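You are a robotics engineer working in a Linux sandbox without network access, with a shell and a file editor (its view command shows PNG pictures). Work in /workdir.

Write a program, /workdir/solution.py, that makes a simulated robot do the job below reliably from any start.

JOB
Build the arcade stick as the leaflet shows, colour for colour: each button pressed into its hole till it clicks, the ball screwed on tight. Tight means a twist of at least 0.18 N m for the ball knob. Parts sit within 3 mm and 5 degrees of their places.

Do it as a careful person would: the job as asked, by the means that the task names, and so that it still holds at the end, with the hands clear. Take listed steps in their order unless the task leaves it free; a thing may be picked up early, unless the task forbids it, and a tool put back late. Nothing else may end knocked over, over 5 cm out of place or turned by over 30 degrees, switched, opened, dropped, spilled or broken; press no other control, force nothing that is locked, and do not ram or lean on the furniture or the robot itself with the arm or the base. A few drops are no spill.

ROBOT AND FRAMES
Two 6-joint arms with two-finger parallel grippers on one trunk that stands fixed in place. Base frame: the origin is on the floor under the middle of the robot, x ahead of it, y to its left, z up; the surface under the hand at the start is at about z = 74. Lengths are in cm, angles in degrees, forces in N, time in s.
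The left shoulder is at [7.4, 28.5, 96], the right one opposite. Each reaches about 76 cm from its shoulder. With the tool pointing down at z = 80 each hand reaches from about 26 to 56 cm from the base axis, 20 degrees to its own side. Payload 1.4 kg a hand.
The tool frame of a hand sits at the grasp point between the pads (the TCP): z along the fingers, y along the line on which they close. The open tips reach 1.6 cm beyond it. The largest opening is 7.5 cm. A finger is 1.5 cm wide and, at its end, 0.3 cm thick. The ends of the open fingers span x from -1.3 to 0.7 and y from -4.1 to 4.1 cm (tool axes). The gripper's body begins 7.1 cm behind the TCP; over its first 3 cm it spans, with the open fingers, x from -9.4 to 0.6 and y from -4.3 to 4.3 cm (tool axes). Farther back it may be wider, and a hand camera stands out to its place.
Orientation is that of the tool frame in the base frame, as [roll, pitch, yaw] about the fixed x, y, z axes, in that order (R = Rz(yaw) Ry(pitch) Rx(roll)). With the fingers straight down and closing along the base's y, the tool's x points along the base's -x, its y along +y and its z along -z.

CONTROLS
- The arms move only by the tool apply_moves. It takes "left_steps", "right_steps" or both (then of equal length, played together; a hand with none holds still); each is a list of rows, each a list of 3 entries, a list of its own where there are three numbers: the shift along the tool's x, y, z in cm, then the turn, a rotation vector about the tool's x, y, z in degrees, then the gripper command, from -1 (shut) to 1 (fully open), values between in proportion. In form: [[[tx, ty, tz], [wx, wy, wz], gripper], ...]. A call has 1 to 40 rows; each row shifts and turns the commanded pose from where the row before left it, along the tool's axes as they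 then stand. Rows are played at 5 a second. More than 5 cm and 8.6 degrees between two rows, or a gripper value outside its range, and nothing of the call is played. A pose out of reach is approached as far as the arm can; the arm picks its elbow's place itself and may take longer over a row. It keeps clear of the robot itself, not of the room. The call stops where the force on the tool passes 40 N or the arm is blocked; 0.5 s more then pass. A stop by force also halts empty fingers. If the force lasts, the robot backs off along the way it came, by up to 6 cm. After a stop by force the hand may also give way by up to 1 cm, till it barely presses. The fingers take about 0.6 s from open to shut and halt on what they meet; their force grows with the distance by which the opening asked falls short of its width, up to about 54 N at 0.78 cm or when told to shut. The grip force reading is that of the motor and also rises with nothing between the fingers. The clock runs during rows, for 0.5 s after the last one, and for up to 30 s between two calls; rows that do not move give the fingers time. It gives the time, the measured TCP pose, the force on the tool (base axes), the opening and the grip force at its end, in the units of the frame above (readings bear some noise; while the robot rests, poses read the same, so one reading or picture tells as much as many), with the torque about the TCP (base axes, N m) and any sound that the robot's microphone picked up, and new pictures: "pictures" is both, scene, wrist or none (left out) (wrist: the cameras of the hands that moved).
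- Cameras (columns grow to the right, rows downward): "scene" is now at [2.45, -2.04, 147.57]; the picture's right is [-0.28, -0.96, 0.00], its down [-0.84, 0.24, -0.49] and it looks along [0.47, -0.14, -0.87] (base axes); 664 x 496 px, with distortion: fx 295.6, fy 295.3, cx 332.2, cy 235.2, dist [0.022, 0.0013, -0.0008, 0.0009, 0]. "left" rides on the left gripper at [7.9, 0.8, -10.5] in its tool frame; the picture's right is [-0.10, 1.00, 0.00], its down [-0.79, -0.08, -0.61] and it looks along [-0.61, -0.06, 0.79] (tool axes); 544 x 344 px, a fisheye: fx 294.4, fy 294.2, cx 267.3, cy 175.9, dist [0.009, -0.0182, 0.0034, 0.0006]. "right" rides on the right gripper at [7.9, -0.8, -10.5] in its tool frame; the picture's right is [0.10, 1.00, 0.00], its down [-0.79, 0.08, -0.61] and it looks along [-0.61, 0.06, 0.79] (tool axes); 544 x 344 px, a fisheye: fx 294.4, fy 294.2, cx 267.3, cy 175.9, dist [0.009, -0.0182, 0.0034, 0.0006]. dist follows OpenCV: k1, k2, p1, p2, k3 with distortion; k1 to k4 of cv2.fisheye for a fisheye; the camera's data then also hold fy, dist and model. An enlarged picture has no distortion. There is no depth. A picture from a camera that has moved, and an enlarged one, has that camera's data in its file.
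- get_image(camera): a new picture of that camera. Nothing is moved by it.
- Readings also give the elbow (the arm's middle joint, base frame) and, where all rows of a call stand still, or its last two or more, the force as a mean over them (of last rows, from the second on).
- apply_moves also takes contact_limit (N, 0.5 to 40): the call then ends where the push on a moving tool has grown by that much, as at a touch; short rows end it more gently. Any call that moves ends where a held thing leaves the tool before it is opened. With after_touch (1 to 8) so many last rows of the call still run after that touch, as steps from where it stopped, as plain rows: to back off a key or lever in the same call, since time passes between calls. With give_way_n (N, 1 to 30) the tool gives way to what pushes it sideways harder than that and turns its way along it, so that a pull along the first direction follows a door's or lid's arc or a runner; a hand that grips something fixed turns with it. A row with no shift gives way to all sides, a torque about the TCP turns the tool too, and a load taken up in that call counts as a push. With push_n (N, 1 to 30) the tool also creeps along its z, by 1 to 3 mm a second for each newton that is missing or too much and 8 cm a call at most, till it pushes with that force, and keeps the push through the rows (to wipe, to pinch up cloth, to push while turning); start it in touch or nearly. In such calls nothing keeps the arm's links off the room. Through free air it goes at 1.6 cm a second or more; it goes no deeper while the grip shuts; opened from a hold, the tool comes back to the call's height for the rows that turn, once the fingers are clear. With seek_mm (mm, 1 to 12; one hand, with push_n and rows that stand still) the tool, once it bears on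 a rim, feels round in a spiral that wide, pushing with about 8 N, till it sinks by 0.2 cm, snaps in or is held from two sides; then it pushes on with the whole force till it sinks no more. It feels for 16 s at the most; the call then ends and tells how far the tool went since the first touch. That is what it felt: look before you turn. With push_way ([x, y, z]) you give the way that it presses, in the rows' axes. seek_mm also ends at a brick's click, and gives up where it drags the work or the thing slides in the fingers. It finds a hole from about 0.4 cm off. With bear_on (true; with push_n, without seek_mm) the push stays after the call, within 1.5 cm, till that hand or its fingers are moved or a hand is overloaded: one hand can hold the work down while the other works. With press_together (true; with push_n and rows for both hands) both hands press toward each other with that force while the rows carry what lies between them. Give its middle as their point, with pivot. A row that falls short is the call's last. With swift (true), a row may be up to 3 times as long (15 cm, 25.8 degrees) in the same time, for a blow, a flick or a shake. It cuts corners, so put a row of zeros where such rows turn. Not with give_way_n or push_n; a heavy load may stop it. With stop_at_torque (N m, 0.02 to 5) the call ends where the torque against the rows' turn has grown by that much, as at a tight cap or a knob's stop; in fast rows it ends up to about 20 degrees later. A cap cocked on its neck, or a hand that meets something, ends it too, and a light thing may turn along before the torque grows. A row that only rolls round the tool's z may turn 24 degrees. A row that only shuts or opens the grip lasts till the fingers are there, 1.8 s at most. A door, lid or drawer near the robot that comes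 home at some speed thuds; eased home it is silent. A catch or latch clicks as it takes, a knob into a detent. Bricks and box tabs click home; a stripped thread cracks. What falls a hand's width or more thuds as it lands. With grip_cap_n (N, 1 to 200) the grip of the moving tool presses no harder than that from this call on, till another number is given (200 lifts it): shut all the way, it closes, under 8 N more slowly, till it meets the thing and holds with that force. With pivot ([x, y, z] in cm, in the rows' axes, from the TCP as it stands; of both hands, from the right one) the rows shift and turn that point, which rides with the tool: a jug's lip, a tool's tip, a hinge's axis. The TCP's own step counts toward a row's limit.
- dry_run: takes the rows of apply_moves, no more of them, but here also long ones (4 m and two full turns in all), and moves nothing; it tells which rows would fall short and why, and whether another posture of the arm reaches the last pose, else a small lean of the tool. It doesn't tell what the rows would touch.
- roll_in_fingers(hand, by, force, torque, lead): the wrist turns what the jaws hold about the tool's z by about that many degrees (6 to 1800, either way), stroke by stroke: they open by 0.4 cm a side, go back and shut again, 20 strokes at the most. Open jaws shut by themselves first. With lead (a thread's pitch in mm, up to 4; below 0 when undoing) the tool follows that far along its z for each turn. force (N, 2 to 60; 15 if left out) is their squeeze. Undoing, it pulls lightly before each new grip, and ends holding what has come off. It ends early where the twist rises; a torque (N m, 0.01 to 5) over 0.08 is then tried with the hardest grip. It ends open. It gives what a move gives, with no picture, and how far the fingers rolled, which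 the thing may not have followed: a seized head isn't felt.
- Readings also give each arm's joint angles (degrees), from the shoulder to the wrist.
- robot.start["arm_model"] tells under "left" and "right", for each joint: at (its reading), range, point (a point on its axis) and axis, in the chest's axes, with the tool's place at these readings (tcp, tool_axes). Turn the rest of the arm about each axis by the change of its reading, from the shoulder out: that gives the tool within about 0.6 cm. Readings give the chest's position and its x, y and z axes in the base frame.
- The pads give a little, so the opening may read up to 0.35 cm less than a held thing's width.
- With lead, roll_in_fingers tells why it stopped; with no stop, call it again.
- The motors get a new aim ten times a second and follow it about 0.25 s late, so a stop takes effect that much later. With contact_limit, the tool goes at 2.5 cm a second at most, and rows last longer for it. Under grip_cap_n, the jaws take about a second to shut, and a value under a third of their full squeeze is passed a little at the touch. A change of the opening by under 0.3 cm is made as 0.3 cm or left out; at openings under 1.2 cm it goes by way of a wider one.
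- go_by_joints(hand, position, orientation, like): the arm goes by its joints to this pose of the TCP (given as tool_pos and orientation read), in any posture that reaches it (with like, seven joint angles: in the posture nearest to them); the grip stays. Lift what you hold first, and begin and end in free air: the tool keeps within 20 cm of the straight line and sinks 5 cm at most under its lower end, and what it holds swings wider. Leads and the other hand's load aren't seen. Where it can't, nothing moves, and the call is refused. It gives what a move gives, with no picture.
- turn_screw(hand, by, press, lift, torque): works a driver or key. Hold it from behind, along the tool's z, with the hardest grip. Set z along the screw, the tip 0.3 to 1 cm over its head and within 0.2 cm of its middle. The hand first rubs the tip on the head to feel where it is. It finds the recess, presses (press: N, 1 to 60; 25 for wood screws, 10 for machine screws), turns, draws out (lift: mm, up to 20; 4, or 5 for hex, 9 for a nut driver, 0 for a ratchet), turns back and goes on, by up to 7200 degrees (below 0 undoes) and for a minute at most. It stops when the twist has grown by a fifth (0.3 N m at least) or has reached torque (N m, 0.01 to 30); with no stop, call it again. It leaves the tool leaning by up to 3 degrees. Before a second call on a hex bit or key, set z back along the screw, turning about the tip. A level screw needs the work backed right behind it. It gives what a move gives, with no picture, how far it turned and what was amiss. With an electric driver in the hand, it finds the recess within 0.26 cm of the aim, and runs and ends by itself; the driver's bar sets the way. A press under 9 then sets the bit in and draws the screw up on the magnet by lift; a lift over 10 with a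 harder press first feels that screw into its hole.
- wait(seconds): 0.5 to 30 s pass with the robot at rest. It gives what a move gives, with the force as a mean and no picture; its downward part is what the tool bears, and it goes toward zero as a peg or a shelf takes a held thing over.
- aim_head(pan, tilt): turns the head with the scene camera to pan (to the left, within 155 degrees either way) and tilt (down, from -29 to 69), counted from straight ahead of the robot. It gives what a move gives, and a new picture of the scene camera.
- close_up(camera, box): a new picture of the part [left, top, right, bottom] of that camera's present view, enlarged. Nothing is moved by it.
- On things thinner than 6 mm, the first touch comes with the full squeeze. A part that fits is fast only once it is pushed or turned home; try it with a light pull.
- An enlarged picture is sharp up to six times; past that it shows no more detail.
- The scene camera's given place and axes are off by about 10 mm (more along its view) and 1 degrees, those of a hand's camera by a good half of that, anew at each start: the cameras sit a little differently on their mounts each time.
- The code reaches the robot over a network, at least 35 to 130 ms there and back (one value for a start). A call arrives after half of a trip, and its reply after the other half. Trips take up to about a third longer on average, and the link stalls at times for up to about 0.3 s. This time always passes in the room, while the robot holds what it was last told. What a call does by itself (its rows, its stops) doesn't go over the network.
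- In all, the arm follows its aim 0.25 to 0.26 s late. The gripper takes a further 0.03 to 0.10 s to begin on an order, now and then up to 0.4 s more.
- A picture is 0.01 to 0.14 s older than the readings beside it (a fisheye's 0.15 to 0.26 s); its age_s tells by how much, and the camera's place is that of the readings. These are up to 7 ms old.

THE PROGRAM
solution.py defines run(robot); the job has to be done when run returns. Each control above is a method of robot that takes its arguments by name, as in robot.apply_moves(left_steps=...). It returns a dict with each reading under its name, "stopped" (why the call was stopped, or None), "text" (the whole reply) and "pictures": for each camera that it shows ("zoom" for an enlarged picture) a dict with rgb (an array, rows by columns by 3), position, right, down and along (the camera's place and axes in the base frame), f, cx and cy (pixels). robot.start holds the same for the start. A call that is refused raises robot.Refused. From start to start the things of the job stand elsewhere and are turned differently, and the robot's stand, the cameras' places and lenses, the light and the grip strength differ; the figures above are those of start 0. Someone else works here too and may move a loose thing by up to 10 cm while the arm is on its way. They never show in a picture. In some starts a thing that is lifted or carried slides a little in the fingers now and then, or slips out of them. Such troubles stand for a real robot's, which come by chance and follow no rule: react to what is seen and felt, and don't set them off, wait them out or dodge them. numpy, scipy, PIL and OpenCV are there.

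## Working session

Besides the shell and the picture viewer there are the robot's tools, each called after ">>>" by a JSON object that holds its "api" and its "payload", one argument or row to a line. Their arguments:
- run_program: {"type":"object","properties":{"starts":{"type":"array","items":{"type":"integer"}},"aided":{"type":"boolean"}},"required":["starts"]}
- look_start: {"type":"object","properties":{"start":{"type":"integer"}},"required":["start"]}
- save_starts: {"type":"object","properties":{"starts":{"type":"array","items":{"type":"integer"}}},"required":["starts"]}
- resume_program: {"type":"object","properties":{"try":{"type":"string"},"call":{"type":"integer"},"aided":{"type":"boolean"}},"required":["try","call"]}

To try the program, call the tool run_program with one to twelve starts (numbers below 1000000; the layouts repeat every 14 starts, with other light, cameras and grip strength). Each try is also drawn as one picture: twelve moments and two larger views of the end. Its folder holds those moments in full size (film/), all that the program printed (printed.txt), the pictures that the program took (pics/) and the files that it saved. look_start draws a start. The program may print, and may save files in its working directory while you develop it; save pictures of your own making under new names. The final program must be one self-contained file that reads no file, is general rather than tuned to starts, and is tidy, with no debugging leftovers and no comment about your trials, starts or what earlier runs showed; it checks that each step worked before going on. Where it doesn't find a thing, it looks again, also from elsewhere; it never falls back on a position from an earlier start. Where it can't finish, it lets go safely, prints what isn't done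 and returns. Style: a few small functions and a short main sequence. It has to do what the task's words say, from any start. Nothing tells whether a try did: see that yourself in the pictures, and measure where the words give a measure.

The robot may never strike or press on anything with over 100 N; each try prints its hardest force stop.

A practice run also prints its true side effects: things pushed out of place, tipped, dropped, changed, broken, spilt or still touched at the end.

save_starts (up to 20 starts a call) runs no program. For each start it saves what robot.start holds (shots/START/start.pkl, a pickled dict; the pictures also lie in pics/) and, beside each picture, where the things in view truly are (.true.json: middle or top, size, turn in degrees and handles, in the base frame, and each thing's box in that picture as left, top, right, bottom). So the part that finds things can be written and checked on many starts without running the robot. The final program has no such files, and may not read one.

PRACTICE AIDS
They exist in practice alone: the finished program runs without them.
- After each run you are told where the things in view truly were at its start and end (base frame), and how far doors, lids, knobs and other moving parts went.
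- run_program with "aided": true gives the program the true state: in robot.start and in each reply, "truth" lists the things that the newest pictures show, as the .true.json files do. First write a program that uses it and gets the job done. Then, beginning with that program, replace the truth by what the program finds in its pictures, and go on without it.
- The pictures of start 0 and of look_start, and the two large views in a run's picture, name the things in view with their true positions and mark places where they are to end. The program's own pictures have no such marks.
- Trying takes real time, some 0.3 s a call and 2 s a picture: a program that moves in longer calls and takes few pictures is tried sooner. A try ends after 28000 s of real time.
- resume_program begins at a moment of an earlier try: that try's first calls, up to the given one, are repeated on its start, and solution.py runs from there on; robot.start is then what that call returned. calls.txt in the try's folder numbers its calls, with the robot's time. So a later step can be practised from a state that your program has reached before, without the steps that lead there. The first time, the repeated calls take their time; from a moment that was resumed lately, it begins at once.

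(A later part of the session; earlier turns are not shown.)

```bash
cd /workdir/runs; for d in 028_*; do echo "## $d"; sed -n '/== blue sleeve/,/== blue ball/p' $d/dbg.txt | grep -E 'feel|>>>|plan' | cut -c1-250; done; grep -B6 -A3 "k93 find_hold" 025_start4/dbg.txt | cut -c1-250; cd ../dev; cat fp.py
```

```text
## 028_start28
  plan right lean 36 from [-19.82  12.27  -6.  ] to None
>>> Setback: the blue sleeve is not where it was.
  plan right lean 32 from [-22.86  19.61  -6.  ] to None
    feel 0.08 14 foot [0.07 0.01 0.02] | 2.7(0.4) 2.4(0.3) 2.5(1.7) 1.9(0.5) 1.9(0.6) 1.7(0.8) 1.3(0.3) 1.3(0.4) 1.0(0.6) 0.8(0.4) 0.5(0.5) 0.3(0.4) 0.1(0.5)
  plan right lean 36 from [-7.72 23.12 -4.3 ] to None
    feel 0.06 24 foot [0.06 0.01 0.01] | 3.2(0.3) 3.1(0.6) 3.1(1.1) 2.9(0.4) 2.6(1.2) 2.6(0.5) 2.2(1.6,0.5:-0) 2.1(0.6) 2.2(0.3) 2.0(0.4,0.5:1) 1.9(1.0) 1.9(1.2) 1.7(0.7,0.5:0) 1.6(0.3) 1.6(0.3) 1.3(1.4,0.5:-0) 1.1(1.2) 0.8(1.2) 0.6(0.6) 0.6(1.0) 0.3
## 028_start30
  plan left lean 40 from [-20.5    4.97  -6.  ] to None
    feel 0.05 15 foot [0.08 0.02 0.02] | 3.2(1.3) 2.6(1.2) 2.6(0.8) 2.4(0.8) 2.2(0.9) 1.9(0.8) 1.7(1.0) 1.4(0.8) 1.2(0.9) 1.1(1.1) 0.9(0.9) 0.6(0.9) 0.3(0.4) 0.0(0.4)
  plan left lean 36 from [-6.76 24.03 -4.3 ] to None
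    feel 0.04 24 foot [-0.21  0.14 -0.03] | 2.9(0.7) 2.9(0.2) 3.0(1.2) 2.0(3.5,0.5:0) 2.8(2.6) 2.2(0.3,0.5:-1) 2.3(1.4) 1.8(0.6) 1.4(1.9) 1.4(1.6) 1.5(1.1) 1.6(2.5) 1.3(3.4,0.5:2) 1.3(3.6) 1.3(3.2,0.5:1) 1.3(0.9,1:2) 1.2(0.7,1.5:1) 1.2(0.5,2:2) 1.2(0
## 028_start32
>>> Setback: no hand can bring the blue sleeve to its place.
  plan left lean 88 from [-19.38  25.57  -5.3 ] to (array([-32.92,  24.92,  -5.3 ]), array([ 0.71, -0.71,  0.  ]))
    feel 1.22 13 foot [-0.07  0.07  1.24] | 2.4(0.4) 2.1(0.5) 1.9(0.9) 1.6(1.3) 1.3(0.8) 1.2(0.7) 1.2(0.6) 1.2(0.6) 1.2(0.5) 1.2(0.4,0.5:7) 1.2(0.4,1:8) 1.2(0.3,1.5:8)
>>> Setback: no hand can bring the blue sleeve to its place.
>>> Setback: no hand can bring the blue sleeve to its place.
  plan left lean 76 from [-32.79  24.71  -5.31] to (array([-6.3,  0. ,  0. ]), array([0., 0., 1.]))
    feel 1.93 9 foot [ 0.07 -0.12  2.12] | 2.0(1.6) 2.0(0.2) 2.0(1.8) 2.0(2.4) 2.0(2.7) 2.0(1.5,0.5:1) 1.9(0.2,1:2) 1.9(0.2,1.5:1)
  plan left lean 40 from [-6.63  0.67  0.  ] to None
    feel -0.01 16 foot [ 0.03  0.08 -0.  ] | 2.8(0.8) 2.7(0.5) 2.5(0.1) 2.3(0.4) 2.0(0.1) 1.8(0.3) 1.7(0.9) 1.4(0.8) 1.2(0.2) 1.2(0.6) 0.8(0.3,0.5:2) 0.6(0.3) 0.4(0.9) 0.2(0.6) -0.0(0.6)
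  plan left lean 36 from [-6.76 24.04 -4.3 ] to None
    feel 0.04 27 foot [-0.12  0.12 -0.12] | 3.4(1.6) 2.9(0.4) 2.7(0.2) 2.5(0.8) 2.2(0.1) 2.1(0.1) 1.7(0.5) 1.5(0.0) 1.4(0.8) 1.4(2.4) 1.3(4.0) 1.3(4.0) 1.3(3.9,0.5:2) 1.3(3.3,1:1) 1.4(2.7,1.5:1) 1.3(2.0,2:1) 1.3(0.5,2.5:2) 0.8w(3.2,2.5:-1) 0.7(2.7,2:
## 028_start33
  plan left lean 28 from [-26.57  25.01  -6.  ] to None
    feel -0.08 15 foot [ 0.03 -0.09 -0.1 ] | 2.9(0.4) 2.8(0.8) 2.4(0.7) 2.4(1.2) 2.0(0.6) 1.8(0.7) 1.5(0.7) 1.5(0.9) 1.2(0.8) 0.9(0.7) 0.6(0.6) 0.5(0.6) 0.3(0.5) -0.1(0.5)
  plan left lean 28 from [-6.78 24.03 -4.3 ] to None
    feel 0.06 21 foot [-0.01  0.01  0.15] | 3.2(0.9) 3.2(0.8) 3.0(1.1) 2.7(1.4) 2.3(0.7) 2.1(0.8) 1.7(1.1) 1.7(0.7) 1.7(1.4) 1.3(0.9,0.5:2) 1.3(1.0) 1.1(0.3) 0.9(0.4) 0.8(0.1) 0.7(0.2) 0.6(0.7) 0.4(0.3) 0.2(0.6) 0.1(0.2) 0.1(0.3)
## 028_start36
  plan left lean 44 from [-29.65  10.6   -6.  ] to None
    feel -0.05 44 foot [ 0.05 -0.03  0.02] | 3.3(1.3) 2.7(1.6) 2.6(1.5) 2.7(0.8) 2.7(0.5) 2.7(1.2,0.5:2) 2.6(0.4,1:2) 2.6(0.9,0.5:2) 2.1(1.6,1:3) 2.2(0.8,0.5:2) 2.3(1.3) 2.4(2.2,0.5:3) 1.9(1.7,1:2) 1.9(0.8,0.5:2) 1.7(1.4,1:2) 1.5(1.2,0.5:2) 1.7(1.9) 
  plan left lean 40 from [-6.76 24.06 -4.3 ] to None
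    feel 1.42 11 foot [0.26 0.16 1.49] | 2.3(0.1) 2.1(0.1) 2.0(0.3) 1.8(1.3) 1.6(1.3) 1.5(1.7) 1.5(2.0) 1.4(2.2,0.5:2) 1.4(2.3,1:2) 1.4(2.4,1.5:2)
>>> Setback: the orange washer is not properly in the fingers.
  plan left lean 40 from [-6.64 24.15 -4.3 ] to None
    feel 0.06 16 foot [0.12 0.03 0.1 ] | 2.9(1.4) 2.4(1.7) 2.4(1.4) 2.3(2.8) 1.4(1.3) 1.4(1.0) 1.4(1.7) 1.0(0.7) 0.9(0.9) 0.6(1.3) 0.6(0.3) 0.3(0.6) 0.3(0.8) 0.1(0.5) 0.1(1.4)
## 028_start37
  plan left lean 40 from [-21.83  -0.94  -6.  ] to None
    feel 0.03 19 foot [-0.03  0.01 -0.04] | 2.8(0.6) 2.7(0.9) 2.3(0.6) 2.3(0.5) 2.2(1.2) 1.8(0.6) 1.8(0.6) 1.7(0.6) 1.7(0.8) 1.2(0.6,0.5:1) 1.2(0.4) 0.9(0.4) 0.9(0.5) 0.9(0.5) 0.6(0.5,0.5:1) 0.5(0.2) 0.3(0.0) 0.0(0.3)
  plan left lean 40 from [-6.77 24.04 -4.3 ] to None
    feel -0.03 22 foot [-0.03 -0.04 -0.01] | 3.3(1.2) 2.7(1.2) 2.7(1.0) 2.7(1.1) 2.6(1.1) 2.3(0.7,0.5:1) 2.2(1.1) 2.1(1.2) 1.7(0.9) 1.7(0.7) 1.6(0.5) 1.6(0.6) 0.9(1.8,0.5:0) 0.9(1.5) 0.8(1.5) 0.5(0.6) 0.5(0.8) 0.4(0.7) 0.1(0.6) 0.1(0.6) -0.0(0.4)
## 028_start39
  plan left lean 32 from [-17.98   5.17  -6.  ] to None
    feel 0.08 14 foot [-0.    0.03 -0.01] | 2.9(0.5) 2.6(0.6) 2.4(0.6) 2.0(0.8) 1.7(0.8) 1.6(0.6) 1.3(0.8) 1.2(0.9) 1.2(0.9) 1.1(0.8) 0.9(0.3) 0.3(0.4) 0.1(0.3)
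  plan left lean 28 from [-6.78 24.05 -4.3 ] to None
    feel -0.12 22 foot [-0.13  0.   -0.18] | 3.1(0.9) 2.8(0.7) 2.8(0.4) 2.5(0.5) 2.3(0.4) 2.1(0.6) 1.8(0.8) 1.6(0.4) 1.5(1.1) 1.4(1.6) 1.4(1.7) 1.3(1.8,0.5:2) 1.4(1.8,1:3) 1.3(1.4,1.5:3) 1.3(1.0,2:3) 1.3(0.8,2.5:3) 0.5w(1.8,2.5:0) 0.3(2.1,2:-0) 0.2(2
## 028_start41
  plan left lean 44 from [-27.17   4.94  -6.  ] to None
>>> Setback: the blue sleeve is not where it was.
  plan left lean 44 from [-27.32   5.23  -6.  ] to None
    feel 0.06 36 foot [ 0.13 -0.16  0.22] | 2.9(0.8) 2.9(2.1) 2.4(0.9,0.5:1) 2.4(0.7) 2.4(0.8) 2.3(0.7) 1.9(0.4,0.5:0) 2.0(0.6) 1.8(0.3) 1.7(0.2) 1.6(0.2,0.5:1) 1.6(0.2) 1.6(0.3,0.5:1) 1.4(0.2,1:-0) 1.4(0.1,0.5:1) 1.3(0.4,1:0) 1.4(0.2,0.5:1) 1.3(0.2,
  plan left lean 44 from [-7.52 23.41 -4.3 ] to None
    feel 0.1 13 foot [-0.05 -0.07  0.06] | 2.8(0.7) 2.5(0.7) 2.3(0.5) 2.2(0.7) 2.0(0.9) 1.6(0.6) 1.4(0.5) 1.2(0.4) 0.9(0.7) 0.5(1.2) 0.2(1.0) 0.1(0.7)
  plan right lean 40 from [-12.58  25.02  -5.1 ] to None
    k90 find_part yellow button OK 0.83 1.00 [-12.77  25.38  -3.19] d [-0.18  0.36  0.41] tilt 0.8 (array([-12.6,  25. ,  -3.7]), 0, -13.0)
    k91 find_part yellow button OK 0.77 0.96 [-12.6   25.11  -3.66] d [-0.01  0.09 -0.06] tilt 0.2 (array([-12.6,  25. ,  -3.7]), 0, -13.0)
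    picked tool [-12.93  24.77  -2.1 ] dq [ 0.29  2.04 -2.59  1.14 -0.39  0.37] F [-0.1, 0.3, 0.2] w 3.2 22.5
    k92 find_panel marks 128 cam z 7.2 
      offset [ 0.78  0.13 -0.33] [-0.83 -1.8  -1.29]
    k93 find_hold yellow button OK 0.78 0.97 [-4.03 -9.53  3.47] d [-0.33 -0.07 -0.19] tilt 1.9 (array([-4.7, -9.7,  3.8]), 1, -43.0)
    k94 find_panel marks 269 cam z 7.3 
      offset [-0.12  0.05  0.11] [-0.02  0.1  -0.09]
    feel True foot [-0.55 -0.09  0.17] | 1.9(8.1,1) 1.6(6.5,1) 1.5(3.2,0) 1.2(2.5,1) 0.8(0.6,1) 1.1(4.9,2) 0.8(4.0,2) 0.8(4.0,1) 0.8(3.8,2) 0.8(3.8,3) 0.8(3.8,3) 0.8(3.7,4) 0.8(3.8,4) 0.8(4.2,6) 0.8(4.1,6) 0.8(4.1,5) 0.8w(3.8,5) 0.8(3.8,6) 0.8(3.7,6)
from core import *
import glob,pickle,sys
from mont import mont
np.set_printoptions(precision=2,suppress=True,linewidth=200)
def mk(f):
    d=pickle.load(open(glob.glob('/workdir/runs/'+f+'*')[0],'rb'));v=View.__new__(View);v.rgb=d['rgb'].astype(np.float32);v.f=d['f'];v.centre=d['centre'];v.size=np.array(v.rgb.shape[1::-1]);v.T=d['T'];v.jaws=d.get('jaws');return v
def draw(v):
    im=cv2.resize(v.rgb.astype(np.uint8)[:,:,::-1],None,fx=2,fy=2,interpolation=cv2.INTER_CUBIC)
    for u in v.pixel(MARKS[0]): cv2.circle(im,tuple(np.int32(u*2+.5)),1,(255,0,255),-1)
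    p,f,a=find_marks(v,mark_maps(v),v.T,2.5)
    for u in f: cv2.circle(im,tuple(np.int32(u*2+.5)),2,(0,255,0),-1)
    return np.ascontiguousarray(im[::-1,::-1])
if __name__=='__main__':
  ims=[]
  for f,p,d,r in (('025_start0/k115',STICK+3.5*UP,(.19,-.04,0),(-.68,.16,-5.02)),('025_start4/k092',HOLES[7],(.78,.13,-.33),(-.83,-1.8,-1.29))):
    v=mk(f);ims.append(draw(v)[500:1000]);O=pose(p+d)@pose(R=turn(r))@pose(-p);v.T=B=inv(O)@v.T
    ims.append(draw(v)[500:1000])
    print('direct',fit_panel(v,(.4,1),(8,5,3,2.5)),to_vector(v.T@inv(B)));v.T=B
    slide_to_panel(v,1.2);print('slide',to_vector(v.T@inv(B)))
  mont(ims,'/tmp/a.png',2,.7)
```

```bash
cd /workdir/dev; ls; wc -l m[0-9]_*.py; cat mk.sh; cat full.py
```

```text
W.pkl
ba.py
body.py
cal.pkl
core.py
dbg.py
dry.py
e10.py
e11.py
e12.py
e13.py
e14.py
e15.py
e16.py
e17.py
e18.py
e19.py
e20.py
e8.py
e9.py
ed.py
ex.py
exp1.py
f1.py
f1p.py
f1q.py
f2.py
fitcal.py
fitcal2.py
fitprof.py
fitprof2.py
fitprof3.py
fitprof4.py
fp.py
fric.py
full.py
ik.py
kin.py
kv.py
lay.py
ld.py
lib0.py
lib1.py
m1_geom.py
m2_view.py
m3_arm.py
m4_shape.py
m5_scene.py
m6_plan.py
m7_hand.py
m8_job.py
mk.sh
mont.py
old_m3_arm.txt
old_m7.txt
ov.py
ov2.py
plot.py
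prof.py
reg.py
reg2.py
reg3.py
sc1.py
sc2.py
t1.py
t2.py
t3.py
t5.py
t6.py
tips.py
tips2.py
tips3.py
tips4.py
tp.py
tp2.py
trk.py
vis0.py
   83 m1_geom.py
  188 m2_view.py
  223 m3_arm.py
  195 m4_shape.py
  147 m5_scene.py
  103 m6_plan.py
  243 m7_hand.py
  132 m8_job.py
 1314 total
#!/bin/bash
cd /workdir/dev; cat $(ls m[0-9]_*.py) > core.py
[ -n "$1" ] && cat core.py dbg.py "$@" > ../solution.py
true
```

```bash
cd /workdir/dev; cat m1_geom.py m2_view.py m3_arm.py
```

```text
"""Builds the arcade stick that the leaflet shows.

All places are in the case's frame: the origin is the middle of its top panel,
x points to its back, y to its left, z up. Lengths are in cm, angles in degrees.
"""
import functools
import itertools

import cv2
import numpy as np
from scipy.optimize import least_squares
from scipy.spatial.transform import Rotation

UP = np.array([0.0, 0.0, 1.0])


class Trouble(Exception):
    """A step did not work out."""


# ---------------------------------------------------------------- geometry

def pose(p=(0, 0, 0), R=np.eye(3)):
    T = np.zeros(np.broadcast_shapes(np.shape(p)[:-1], np.shape(R)[:-2]) + (4, 4))
    T[..., :3, :3], T[..., :3, 3], T[..., 3, 3] = R, p, 1
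    return T


def inv(T):
    return pose(-T[:3, :3].T @ T[:3, 3], T[:3, :3].T)


def apply(T, points):
    """The points, moved by a pose or by each of a list of poses."""
    return np.asarray(points, float) @ T[..., :3, :3].swapaxes(-1, -2) + (T[:3, 3] if T.ndim == 2 else T[:, None, :3, 3])


def turn(vector):
    return Rotation.from_rotvec(np.reshape(vector, (-1, 3)), degrees=True).as_matrix().reshape(np.shape(vector) + (3,))


def to_pose(x):
    """The pose for a shift and a rotation vector."""
    return pose(x[:3], turn(x[3:]))


def to_vector(T):
    return np.r_[T[:3, 3], Rotation.from_matrix(T[:3, :3]).as_rotvec(degrees=True)]


def shifted(T, shift):
    return pose(shift) @ T


def unit(v):
    v = np.asarray(v, float)
    return v / (np.linalg.norm(v, axis=-1, keepdims=True) + 1e-12)


def level(heading):
    """The level unit vector with this heading."""
    return np.array([np.cos(np.radians(heading)), np.sin(np.radians(heading)), 0.0])


def heading_of(v):
    return np.degrees(np.arctan2(v[1], v[0]))


def angle(a, b):
    return np.degrees(np.arccos(np.clip(unit(a) @ unit(b), -1, 1)))


def tool_pose(point, heading, lean, depth=0.0):
    """Fingers closing level and leaning toward the heading, the point `depth` beyond the TCP."""
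    R = turn(UP * heading) @ turn([0, -lean, 0]) @ np.diag([-1.0, 1.0, -1.0])
    return pose(point - depth * R[:, 2], R)


def soft(r):
    """Residuals reshaped so that far-off ones count for little."""
    return np.sign(r) * np.sqrt(np.log1p(r * r))


# ---------------------------------------------------------------- pictures

def camera_pose(picture):
    axes = np.array([picture[k] for k in ("right", "down", "along")]).T
    return pose(picture["position"], Rotation.from_matrix(axes).as_matrix())


class View:
    """An enlarged picture. `T` is the camera's place in the case's frame."""

    def __init__(self, picture):
        self.rgb = picture["rgb"].astype(np.float32)
        self.f, self.centre = picture["f"], np.array([picture["cx"], picture["cy"]])
        self.size = np.array(self.rgb.shape[1::-1])
        self.T = camera_pose(picture)
        self.jaws = None  # the tool's pose and opening, if it holds something

    def flatten(self, local):
        return local[..., :2] / np.maximum(local[..., 2:], 0.5) * self.f + self.centre

    def pixel(self, points, T=None):
        return self.flatten(apply(inv(self.T if T is None else T), points))

    def rays(self, uv):
        uv = np.asarray(uv, float)
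        return np.concatenate([(uv - self.centre) / self.f, np.ones(uv.shape[:-1] + (1,))], -1)

    def on_plane(self, uv, z):
        d = self.rays(uv) @ self.T[:3, :3].T
        return self.T[:3, 3] + d * (z - self.T[2, 3]) / np.minimum(d[..., 2:], -1e-6)

    def inside(self, uv, margin=2):
        return ((uv > margin) & (uv < self.size - 1 - margin)).all(-1)

    def shows(self, points):
        """Which of these points lie neither in the case nor against a finger."""
        shown = (points[:, 2] > -0.15) | (abs(points[:, :2]) > CASE_HALF).any(1)
        if self.jaws:
            x, y, z = apply(inv(self.jaws[0]), points).T
            shown &= (abs(y) < self.jaws[1] / 2 - 0.1) | (x > 0.9) | (z > 1.9)
        return shown


def sample(image, uv):
    """The image's values at these pixels."""
    flat = uv.reshape(-1, 2).astype(np.float32)
    grid = np.resize(flat, (len(flat) // 1000 + 1, 1000, 2))
    values = cv2.remap(image, grid, None, cv2.INTER_LINEAR, borderMode=cv2.BORDER_REPLICATE)
    return values.reshape((-1,) + image.shape[2:])[:len(flat)].reshape(uv.shape[:-1] + image.shape[2:])


def blur(image, sigma):
    return cv2.GaussianBlur(image, (0, 0), sigma)


def enlarge(robot, camera, lens, local, half_angle):
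    """A close-up about a point given in the camera's axes."""
    height, width = lens["rgb"].shape[:2]
    spread = np.arctan2(np.hypot(*local[:2]), local[2])
    radius = spread if lens["model"] == "fisheye" else np.tan(spread)
    middle = unit(local[:2]) * radius * lens["f"] + [lens["cx"], lens["cy"]]
    half = np.radians(half_angle) * lens["f"] * np.array([1, 1 if lens["model"] == "fisheye" else 0.75])
    half = np.minimum(half, [width / 2, height / 2])
    middle = np.clip(middle, half, [width, height] - half)
    box = [int(v) for v in np.r_[middle - half, middle + half]]
    return View(robot.close_up(camera=camera, box=box)["pictures"]["zoom"])


# ---------------------------------------------------------------- the case

HOLES = np.array([(1.6, 0.8, 0), (2.8, -2.85, 0), (2.8, -6.5, 0), (2.0, -10.15, 0),
                  (-2.3, 1.4, 0), (-1.1, -2.25, 0), (-1.1, -5.9, 0), (-1.9, -9.55, 0)])
STICK = np.array([0.0, 7.8, 0.0])
CASE_HALF = np.array([9.0, 13.5])
STRIPES = ((-5.42, (255, 150, 90)), (-5.96, (255, 235, 90)), (-6.5, (100, 215, 205)))
HOLE_RING, STICK_RING = 1.75, 3.17
TABLE_Z, BOARD_Z = -6.0, -5.1


def panel_colours(points, filled=0):
    """What the top panel looks like at these points, and which of them lie on it, off the filled holes."""
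    x, y = points[..., 0], points[..., 1]
    colours = np.empty(x.shape + (3,), np.float32)
    colours[:] = (85, 90, 120)
    for middle, colour in STRIPES:
        colours[abs(x - middle) < 0.18] = colour
    colours[abs(y) > 12.3] = (130, 95, 75)
    holes = np.array([np.hypot(x - a, y - b) for a, b, _ in HOLES])
    hole, stick = holes.min(0), np.hypot(x - STICK[0], y - STICK[1])
    colours[hole < 1.5], colours[stick < 1.1] = 10, 60
    colours[(abs(hole - HOLE_RING) < 0.06) | (abs(stick - STICK_RING) < 0.06)] = 235
    return colours, (abs(x) < CASE_HALF[0]) & (abs(y) < CASE_HALF[1]) & (holes[:filled] > 2.4).all(0)


def panel_marks():
    """Points on the white rings (kind 0) and the yellow stripe (kind 1), with their normals."""
    marks = []
    for middle, radius, count in [(h, HOLE_RING, 48) for h in HOLES] + [(STICK, STICK_RING, 80)]:
        for a in np.arange(count) * 360 / count:
            marks.append((middle + radius * level(a), level(a), 0))
    marks += [((STRIPES[1][0], y, 0), level(0), 1) for y in np.arange(-12, 12, 0.2)]
    return tuple(np.array(column) for column in zip(*marks))


MARKS = panel_marks()


def swing_to_panel(view, span, filled=0):
    """Turns the view's camera, by up to `span`, to where the panel's colours match best."""
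    grid = np.stack(np.meshgrid(np.arange(0, view.size[0], 2.0), np.arange(0, view.size[1], 2.0)), -1)
    colours, mask = panel_colours(view.on_plane(grid, 0), filled)
    sigma = view.f * np.radians(0.6)
    cover = blur(mask.astype(np.float32), sigma / 2)
    colours = blur(colours * mask[..., None], sigma / 2) / np.maximum(cover, 1e-3)[..., None]
    chosen = np.random.default_rng(0).permutation(np.flatnonzero(cover > 0.8))[:1000]
    if len(chosen) < 50:
        return
    rays, colours = view.rays(grid).reshape(-1, 3)[chosen], colours.reshape(-1, 3)[chosen]
    steps = np.arange(-span, span + 0.1, 0.75)
    turns = turn(list(itertools.product(steps, steps, (-5, -2.5, 0, 2.5, 5) if span > 6 else (0,))))
    uv = view.flatten(rays @ turns.transpose(0, 2, 1))
    seen = view.inside(uv).astype(np.float32)[..., None]
    count = seen.sum(1, keepdims=True) + 1
    a, b = ((c - (c * seen).sum(1, keepdims=True) / count) * seen
            for c in (sample(blur(view.rgb, sigma), uv), colours))
    match = (a * b).sum((1, 2)) / np.sqrt((a * a).sum((1, 2)) * (b * b).sum((1, 2)) + 1)
    view.T = view.T @ pose(R=turns[np.argmax(match * np.sqrt(count.ravel()))].T)


def mark_maps(view):
    """How white and how yellow each pixel is."""
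    red, green, blue = np.moveaxis(view.rgb, 2, 0)
    return blur(np.dstack([view.rgb.min(2), np.minimum(red, green) - blue]), 0.8)


def slide_to_panel(view, span):
    """Shifts the view's camera, by up to `span`, to where most marks lie on bright lines."""
    maps = mark_maps(view)
    lines = np.dstack([cv2.morphologyEx(maps[..., k], cv2.MORPH_TOPHAT, np.ones((size, size)))
                       for k, size in enumerate((7, 25))])
    lines = blur(np.clip(lines - 8, 0, 25), 1.5)
    points, _, kinds = (column[::3] for column in MARKS)
    shifts = np.array(list(itertools.product(np.arange(-span, span + 0.01, 0.12), repeat=3)))
    uv = view.pixel(points - shifts[:, None])
    score = (sample(lines, uv)[:, np.arange(len(kinds)), kinds] * view.inside(uv)).sum(1)
    view.T = shifted(view.T, shifts[score.argmax()])


def find_marks(view, maps, T, reach):
    """Looks across each mark, `reach` pixels either way, for its bright line."""
    points, normals, kinds = MARKS
    each = np.arange(len(points))
    uv = view.pixel(points, T)
    across = unit((view.pixel(points + 0.02 * np.cross(normals, UP), T) - uv)[:, ::-1] * [1, -1])
    scale = abs(((view.pixel(points + 0.02 * normals, T) - uv) * across).sum(1)) / 0.02
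    side = (np.maximum(scale * np.where(kinds, 0.27, 0.13), 2.0)[:, None] * across)[:, None]
    steps = np.linspace(-1, 1, 29)
    line = uv[:, None] + reach * steps[:, None] * across[:, None]
    middle, left, right = (sample(maps, line + s)[each, :, kinds] for s in (0, -side, side))
    ridge = middle - np.maximum(left, right)
    best = (ridge * (1 - 0.4 * steps ** 2)).argmax(1)
    found = line[each, best]
    profile = sample(maps, found[:, None] + 1.15 * steps[:, None] * side)[each, :, kinds]
    floor = 0.65 * profile[:, [0, -1]].max(1) + 0.35 * profile.max(1)
    weight = np.maximum(profile - floor[:, None], 0) + 1e-6
    found = found + 1.15 * (weight @ steps / weight.sum(1))[:, None] * side[:, 0]
    good = (ridge[each, best] > 12) & (best % 28 > 0) & view.inside(uv, 4) & (apply(inv(T), points)[:, 2] > 1.5)
    return points[good], found[good], across[good]


def fit_panel(view, doubt=(1.0, 3.0), reaches=(14, 9, 5, 3, 2.5)):
    """Moves the view's camera till the panel's marks fit; tells how many of them do."""
    maps, x = mark_maps(view), np.zeros(6)
    for reach in reaches:
        points, found, across = find_marks(view, maps, view.T @ to_pose(x), reach)
        if len(points) < 20:
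            return 0

        def misses(x):
            return ((view.pixel(points, view.T @ to_pose(x)) - found) * across).sum(1)

        x = least_squares(lambda x: np.r_[soft(misses(x) / (0.08 * reach + 0.1)), x / np.repeat(doubt, 3)],
                          x, max_nfev=12).x
    fitting = int((abs(misses(x)) < 0.7).sum())
    view.T = view.T @ to_pose(x)
    return fitting


# ---------------------------------------------------------------- arms

JOINT_AXES = np.array([(0, 0, 1), (0, 1, 0), (0, 1, 0), (0, 1, 0), (1, 0, 0), (0, 0, -1.0)])
JOINT_POINTS = np.array([(0, 0, 0), (2, 0, 0), (2, 0, 26.4), (26.5, 0, 32.4), (26.5, 0, 25), (26.5, 0, 25.0)])
JOINT_ZERO = np.array([0, 0, 90, 90, 0, 0.0])
JOINT_LOW = np.array([-123, -63, 33, -86, -83, -116.0])
JOINT_HIGH = np.array([123, 115, 171, 86, 83, 116.0])
FLANGE = pose((22.1, 0, 8.37), np.diag([-1.0, 1.0, -1.0]))
UPPER_ARM, FOREARM, ELBOW_BEND = 26.4, np.hypot(24.5, 6), np.arctan2(6, 24.5)
BACKLASH = np.array([0.15, 0, 0, 0, 0.09, 0.04])
FRICTION = np.array([0.23, 0.3, 0.25, 0.18, 0.24, 0.16])  # by how much an aim leads before its joint moves
STIFFNESS = np.array([80, 80, 80, 10, 10, 10.0])
MODEL_DOUBT = np.r_[1, 1, 1, 5, 3, 4, [2.5] * 3, [0.7] * 3, [0.4] * 3, [0.5] * 3]
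TRUNK_FRONT, TRUNK_TOP, SHOULDER_ROOM = 18.5, 87.0, 9.5  # in the base frame, with a margin
OPEN = 7.5


def forward(q):
    """The tool's pose, from the shoulder, for these joint angles."""
    R = turn(JOINT_AXES * (q - JOINT_ZERO)[..., None])
    joints = pose(JOINT_POINTS - (R @ JOINT_POINTS[..., None])[..., 0], R)
    return functools.reduce(np.matmul, np.moveaxis(joints, -3, 0)) @ FLANGE


def backward(T, least_elbow=20.0):
    """The joint angles for poses of the tool; the arm is stretched where they lie too far."""
    def dot(a, b):
        return (a * b).sum(-1)

    x, y, z, p = np.moveaxis(T[..., :3, :], -1, 0)
    wrist = p - 4.4 * x - 16.63 * z
    out = unit(wrist * [1, 1, 0])
    normal = np.cross(UP, out)
    down = unit(z - dot(z, normal)[..., None] * normal)
    r, h = dot(wrist - 7.4 * down, out) - 2, (wrist - 7.4 * down) @ UP
    cosine = (r * r + h * h - UPPER_ARM ** 2 - FOREARM ** 2) / (2 * UPPER_ARM * FOREARM)
    bend = np.arccos(np.clip(cosine, -1, np.cos(np.radians(least_elbow) - ELBOW_BEND)))
    shoulder = np.arctan2(r, h) - np.arctan2(FOREARM * np.sin(bend), UPPER_ARM + FOREARM * np.cos(bend))
    elbow = bend + ELBOW_BEND
    pitch = np.pi - shoulder - elbow - np.arctan2(dot(down, out), down @ -UP)
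    unrolled = np.cross(normal, down)
    return np.degrees(np.stack([np.arctan2(out[..., 1], out[..., 0]), shoulder, elbow, pitch,
                                np.arcsin(np.clip(dot(z, normal), -1, 1)),
                                np.arctan2(dot(unrolled, -y), dot(unrolled, x))], -1))


def wind_up(q, force, torque=(0, 0, 0)):
    """By how much the joints' aims must lead them to exert this force and torque at the TCP."""
    T = forward(q)
    motions = [to_vector(inv(T) @ forward(q + 0.1 * step)) for step in np.eye(6)] / np.radians(0.1)
    load = np.r_[np.array(force) @ T[:3, :3] / 100, np.radians(np.array(torque) @ T[:3, :3])]
    return np.degrees(motions @ load / STIFFNESS)


def subdivided(path, pace):
    """A path of joint angles in steps that are short enough for a row."""
    dense = [path[0]]
    for q in path[1:]:
        step = to_vector(inv(forward(dense[-1])) @ forward(q))
        count = max(np.linalg.norm(step[:3]), np.linalg.norm(step[3:]) / 1.7, abs(q - dense[-1]).max() / 2.4) / pace
        dense += list(np.linspace(dense[-1], q, int(count) + 2)[1:])
    return dense


def leeway(q):
    """How far the joints are from their limits."""
    return np.minimum(q - JOINT_LOW, JOINT_HIGH - q).min(-1)


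def hand_points(width):
    """Points on the hand, in the tool's frame: its camera, its body and its fingers."""
    points = [(x, y, z) for x, z in ((7.1, -11.1), (8.7, -9.9), (9.9, -11.4), (8.4, -12.7)) for y in (-1.8, 0, 1.8)]
    points += [(x, y, -7.1) for x in (-9.4, -6, -2.7, 0.6) for y in (-4.3, -1.5, 1.5, 4.3)]
    for z, far, thick in ((1.6, -0.6, 0.3), (0.5, -1.3, 0.45), (-1.2, -2.4, 0.7), (-3, -4, 1.5), (-5, -6, 2.2)):
        points += [(x, side * (width / 2 + y), z) for x in (far, 0, 0.6) for y in (0, thick) for side in (-1, 1)]
    return np.array(points)


class Arm:
    """One arm, with a model of how its true pose differs from its readings."""

    def __init__(self, robot, side):
        self.robot, self.side = robot, side
        self.shoulder = pose((6, 30 if side == "left" else -30, 96))
        self.lens = robot.start["pictures"][side]
        self.q, self.sounds = np.zeros(6), ""
        self.read(robot.start)
        self.sent, self.aim = self.q, forward(self.q)  # the command, as joint angles and as the rows add up
        self.grip, self.swaying, self.aim_known = 1.0, False, True
        self.hold = None  # the pose of what it holds, in the tool's frame
        self.stated_mount = inv(self.shoulder @ self.reading) @ camera_pose(self.lens)
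        self.mount = self.stated_mount
        self.base, self.errors, self.sightings = np.eye(4), np.zeros(18), []
        self.offset = np.eye(4)  # what the latest picture showed to be amiss in the model

    def read(self, reply):
        self.reply = reply
        R = Rotation.from_euler("xyz", reply[self.side + "_orientation"], degrees=True).as_matrix()
        self.reading = inv(self.shoulder) @ pose(reply[self.side + "_tool_pos"], R)
        motors = backward(self.reading)
        self.q = np.clip(self.q, motors - BACKLASH, motors + BACKLASH)
        self.width, self.borne = reply[self.side + "_gripper_width"], reply[self.side + "_force"][2]
        self.twist = reply[self.side + "_wrist_torque"][2]
        self.sounds += str(reply.get("heard", ""))

    def camera_at(self, q, errors):
        """Errors: joint offsets, the shoulder's place, the camera's place on the hand."""
        return self.base @ to_pose(errors[6:12]) @ forward(q + errors[:6]) @ self.stated_mount @ to_pose(errors[12:])

    @property
    def camera(self):
        return self.offset @ self.camera_at(self.q, self.errors)

    @property
    def tool(self):
        return self.tool_at(self.q)

    def tool_at(self, q):
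        return self.offset @ self.camera_at(q, self.errors) @ inv(self.mount)

    def joints(self, T):
        """The joint readings that put the fingers at these poses."""
        before = inv(self.offset @ self.base @ to_pose(self.errors[6:12]))
        after = self.mount @ inv(self.stated_mount @ to_pose(self.errors[12:]))
        return backward(before @ T @ after, JOINT_LOW[2] + self.errors[2]) - self.errors[:6]

    def learn(self, view):
        """Takes in where a view truly was and refits the model."""
        self.sightings.append((self.q, view.T))

        def misses(x):
            gaps = [to_vector(inv(T) @ self.camera_at(q, x * MODEL_DOUBT)) for q, T in self.sightings]
            return np.r_[np.ravel(np.array(gaps) / np.repeat([0.08, 0.15], 3)), x]

        self.errors = least_squares(misses, self.errors / MODEL_DOUBT, max_nfev=15).x * MODEL_DOUBT

    def look(self, point, half_angle):
        self.rest()
        view = enlarge(self.robot, self.side, self.lens, apply(inv(self.camera), point), half_angle)
        view.T = self.camera
        return view

    def row(self, q):
        """The row that takes the aim to these joint angles, in the hundredths that the robot counts in."""
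        step = to_vector(inv(self.aim) @ forward(q)).round(2) * (abs(q - self.sent).max() > 1e-6)
        self.sent, self.aim, self.q = q, self.aim @ to_pose(step), np.clip(self.q, q - 1.0, q + 1.0)
        return [step[:3].tolist(), step[3:].tolist(), self.grip]

    def play(self, path, pace=3.0, **options):
        """Sends the joints' aims through these angles."""
        path = subdivided([self.sent, *path], pace)[1:]
        for first in range(0, len(path), 40):
            rows = [self.row(q) for q in path[first:first + 40]]
            self.read(self.robot.apply_moves(**{self.side + "_steps": rows}, **options))
            self.swaying = True
            if self.reply["stopped"] or "out of reach" in self.reply["text"]:
                why = self.reply["stopped"] or "out of reach"
                self.read(self.robot.wait(seconds=1))
                self.sent, self.aim, self.aim_known = self.q, forward(self.q), False
                raise Trouble(f"the {self.side} arm was stopped ({why})")

    def move(self, *poses):
        """Moves the fingers through these poses in straight lines."""
        start, path = self.tool, []
        for T in poses:
            shift, spin = T[:3, 3] - start[:3, 3], to_vector(inv(start) @ T)[3:]
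            count = int(max(np.linalg.norm(shift) / 2.5, np.linalg.norm(spin) / 4.5)) + 1
            path += [shifted(start, shift * k) @ pose(R=turn(spin * k)) for k in np.arange(1, count + 1) / count]
            start = T
        self.play(np.clip(self.joints(np.array(path)), JOINT_LOW, JOINT_HIGH))

    def raised(self, T):
        """The pose, lifted as far as the hand and its load need to pass over everything."""
        points = apply(T, hand_points(5.0))
        from_case = np.linalg.norm(np.maximum(abs(points[:, :2]) - CASE_HALF, 0), axis=1)
        x, _, z = apply(self.shoulder @ forward(self.joints(T)), hand_points(5.0)).T
        lifts = np.r_[0, np.clip(10 - from_case, 1, 7.5) - points[:, 2], TRUNK_TOP + 2 - z - 3 * np.maximum(x - TRUNK_FRONT - 1, 0)]
        return shifted(T, UP * lifts.max())

    def travel(self, T):
        """Moves the fingers up, across and down to a pose."""
        first, last = self.joints(np.array([self.raised(self.tool), self.raised(T)]))
        across = np.linspace(first, last, int(abs(last - first).max() / 5) + 2)
        self.move(*[self.raised(self.tool_at(q)) for q in across], T)

    def nudged(self, q, shift):
        """The joint angles that shift the fingers from where these angles put them."""
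        return backward(shifted(forward(q), shift @ self.base[:3, :3]))

    def settle(self, T, tolerance):
        """Corrects, in free air, what the joints' friction has left of the way to a pose."""
        for _ in range(14):
            error = T[:3, 3] - self.tool[:3, 3]
            if (abs(error) < tolerance).all():
                break
            self.play([self.nudged(self.sent, np.clip(0.8 * error, -0.3, 0.3))])

    def rest(self):
        """Lets the arm come to rest if it has moved since it last did."""
        if self.swaying:
            self.play([self.sent] * 2)
        self.swaying = False

    @property
    def parking(self):
        """Joint angles that keep the arm out of the head's view."""
        return backward(tool_pose(np.array([19.0, 14 if self.side == "left" else -14, 4]), 0, 0))

    def park(self):
        self.offset = np.eye(4)
        if abs(self.sent - self.parking).max() > 1:
            self.travel(self.tool_at(self.parking))
        if not self.aim_known:
            T = self.shoulder @ forward(self.parking)
            orientation = Rotation.from_matrix(T[:3, :3]).as_euler("xyz", degrees=True)
            self.read(self.robot.go_by_joints(hand=self.side, position=T[:3, 3].tolist(), orientation=orientation.tolist()))
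            self.sent, self.aim, self.aim_known = self.parking, forward(self.parking), True

    def set_grip(self, width, **options):
        self.grip = float(np.clip(2 * width / OPEN - 1, -1, 1))
        self.play([self.sent], **options)
```

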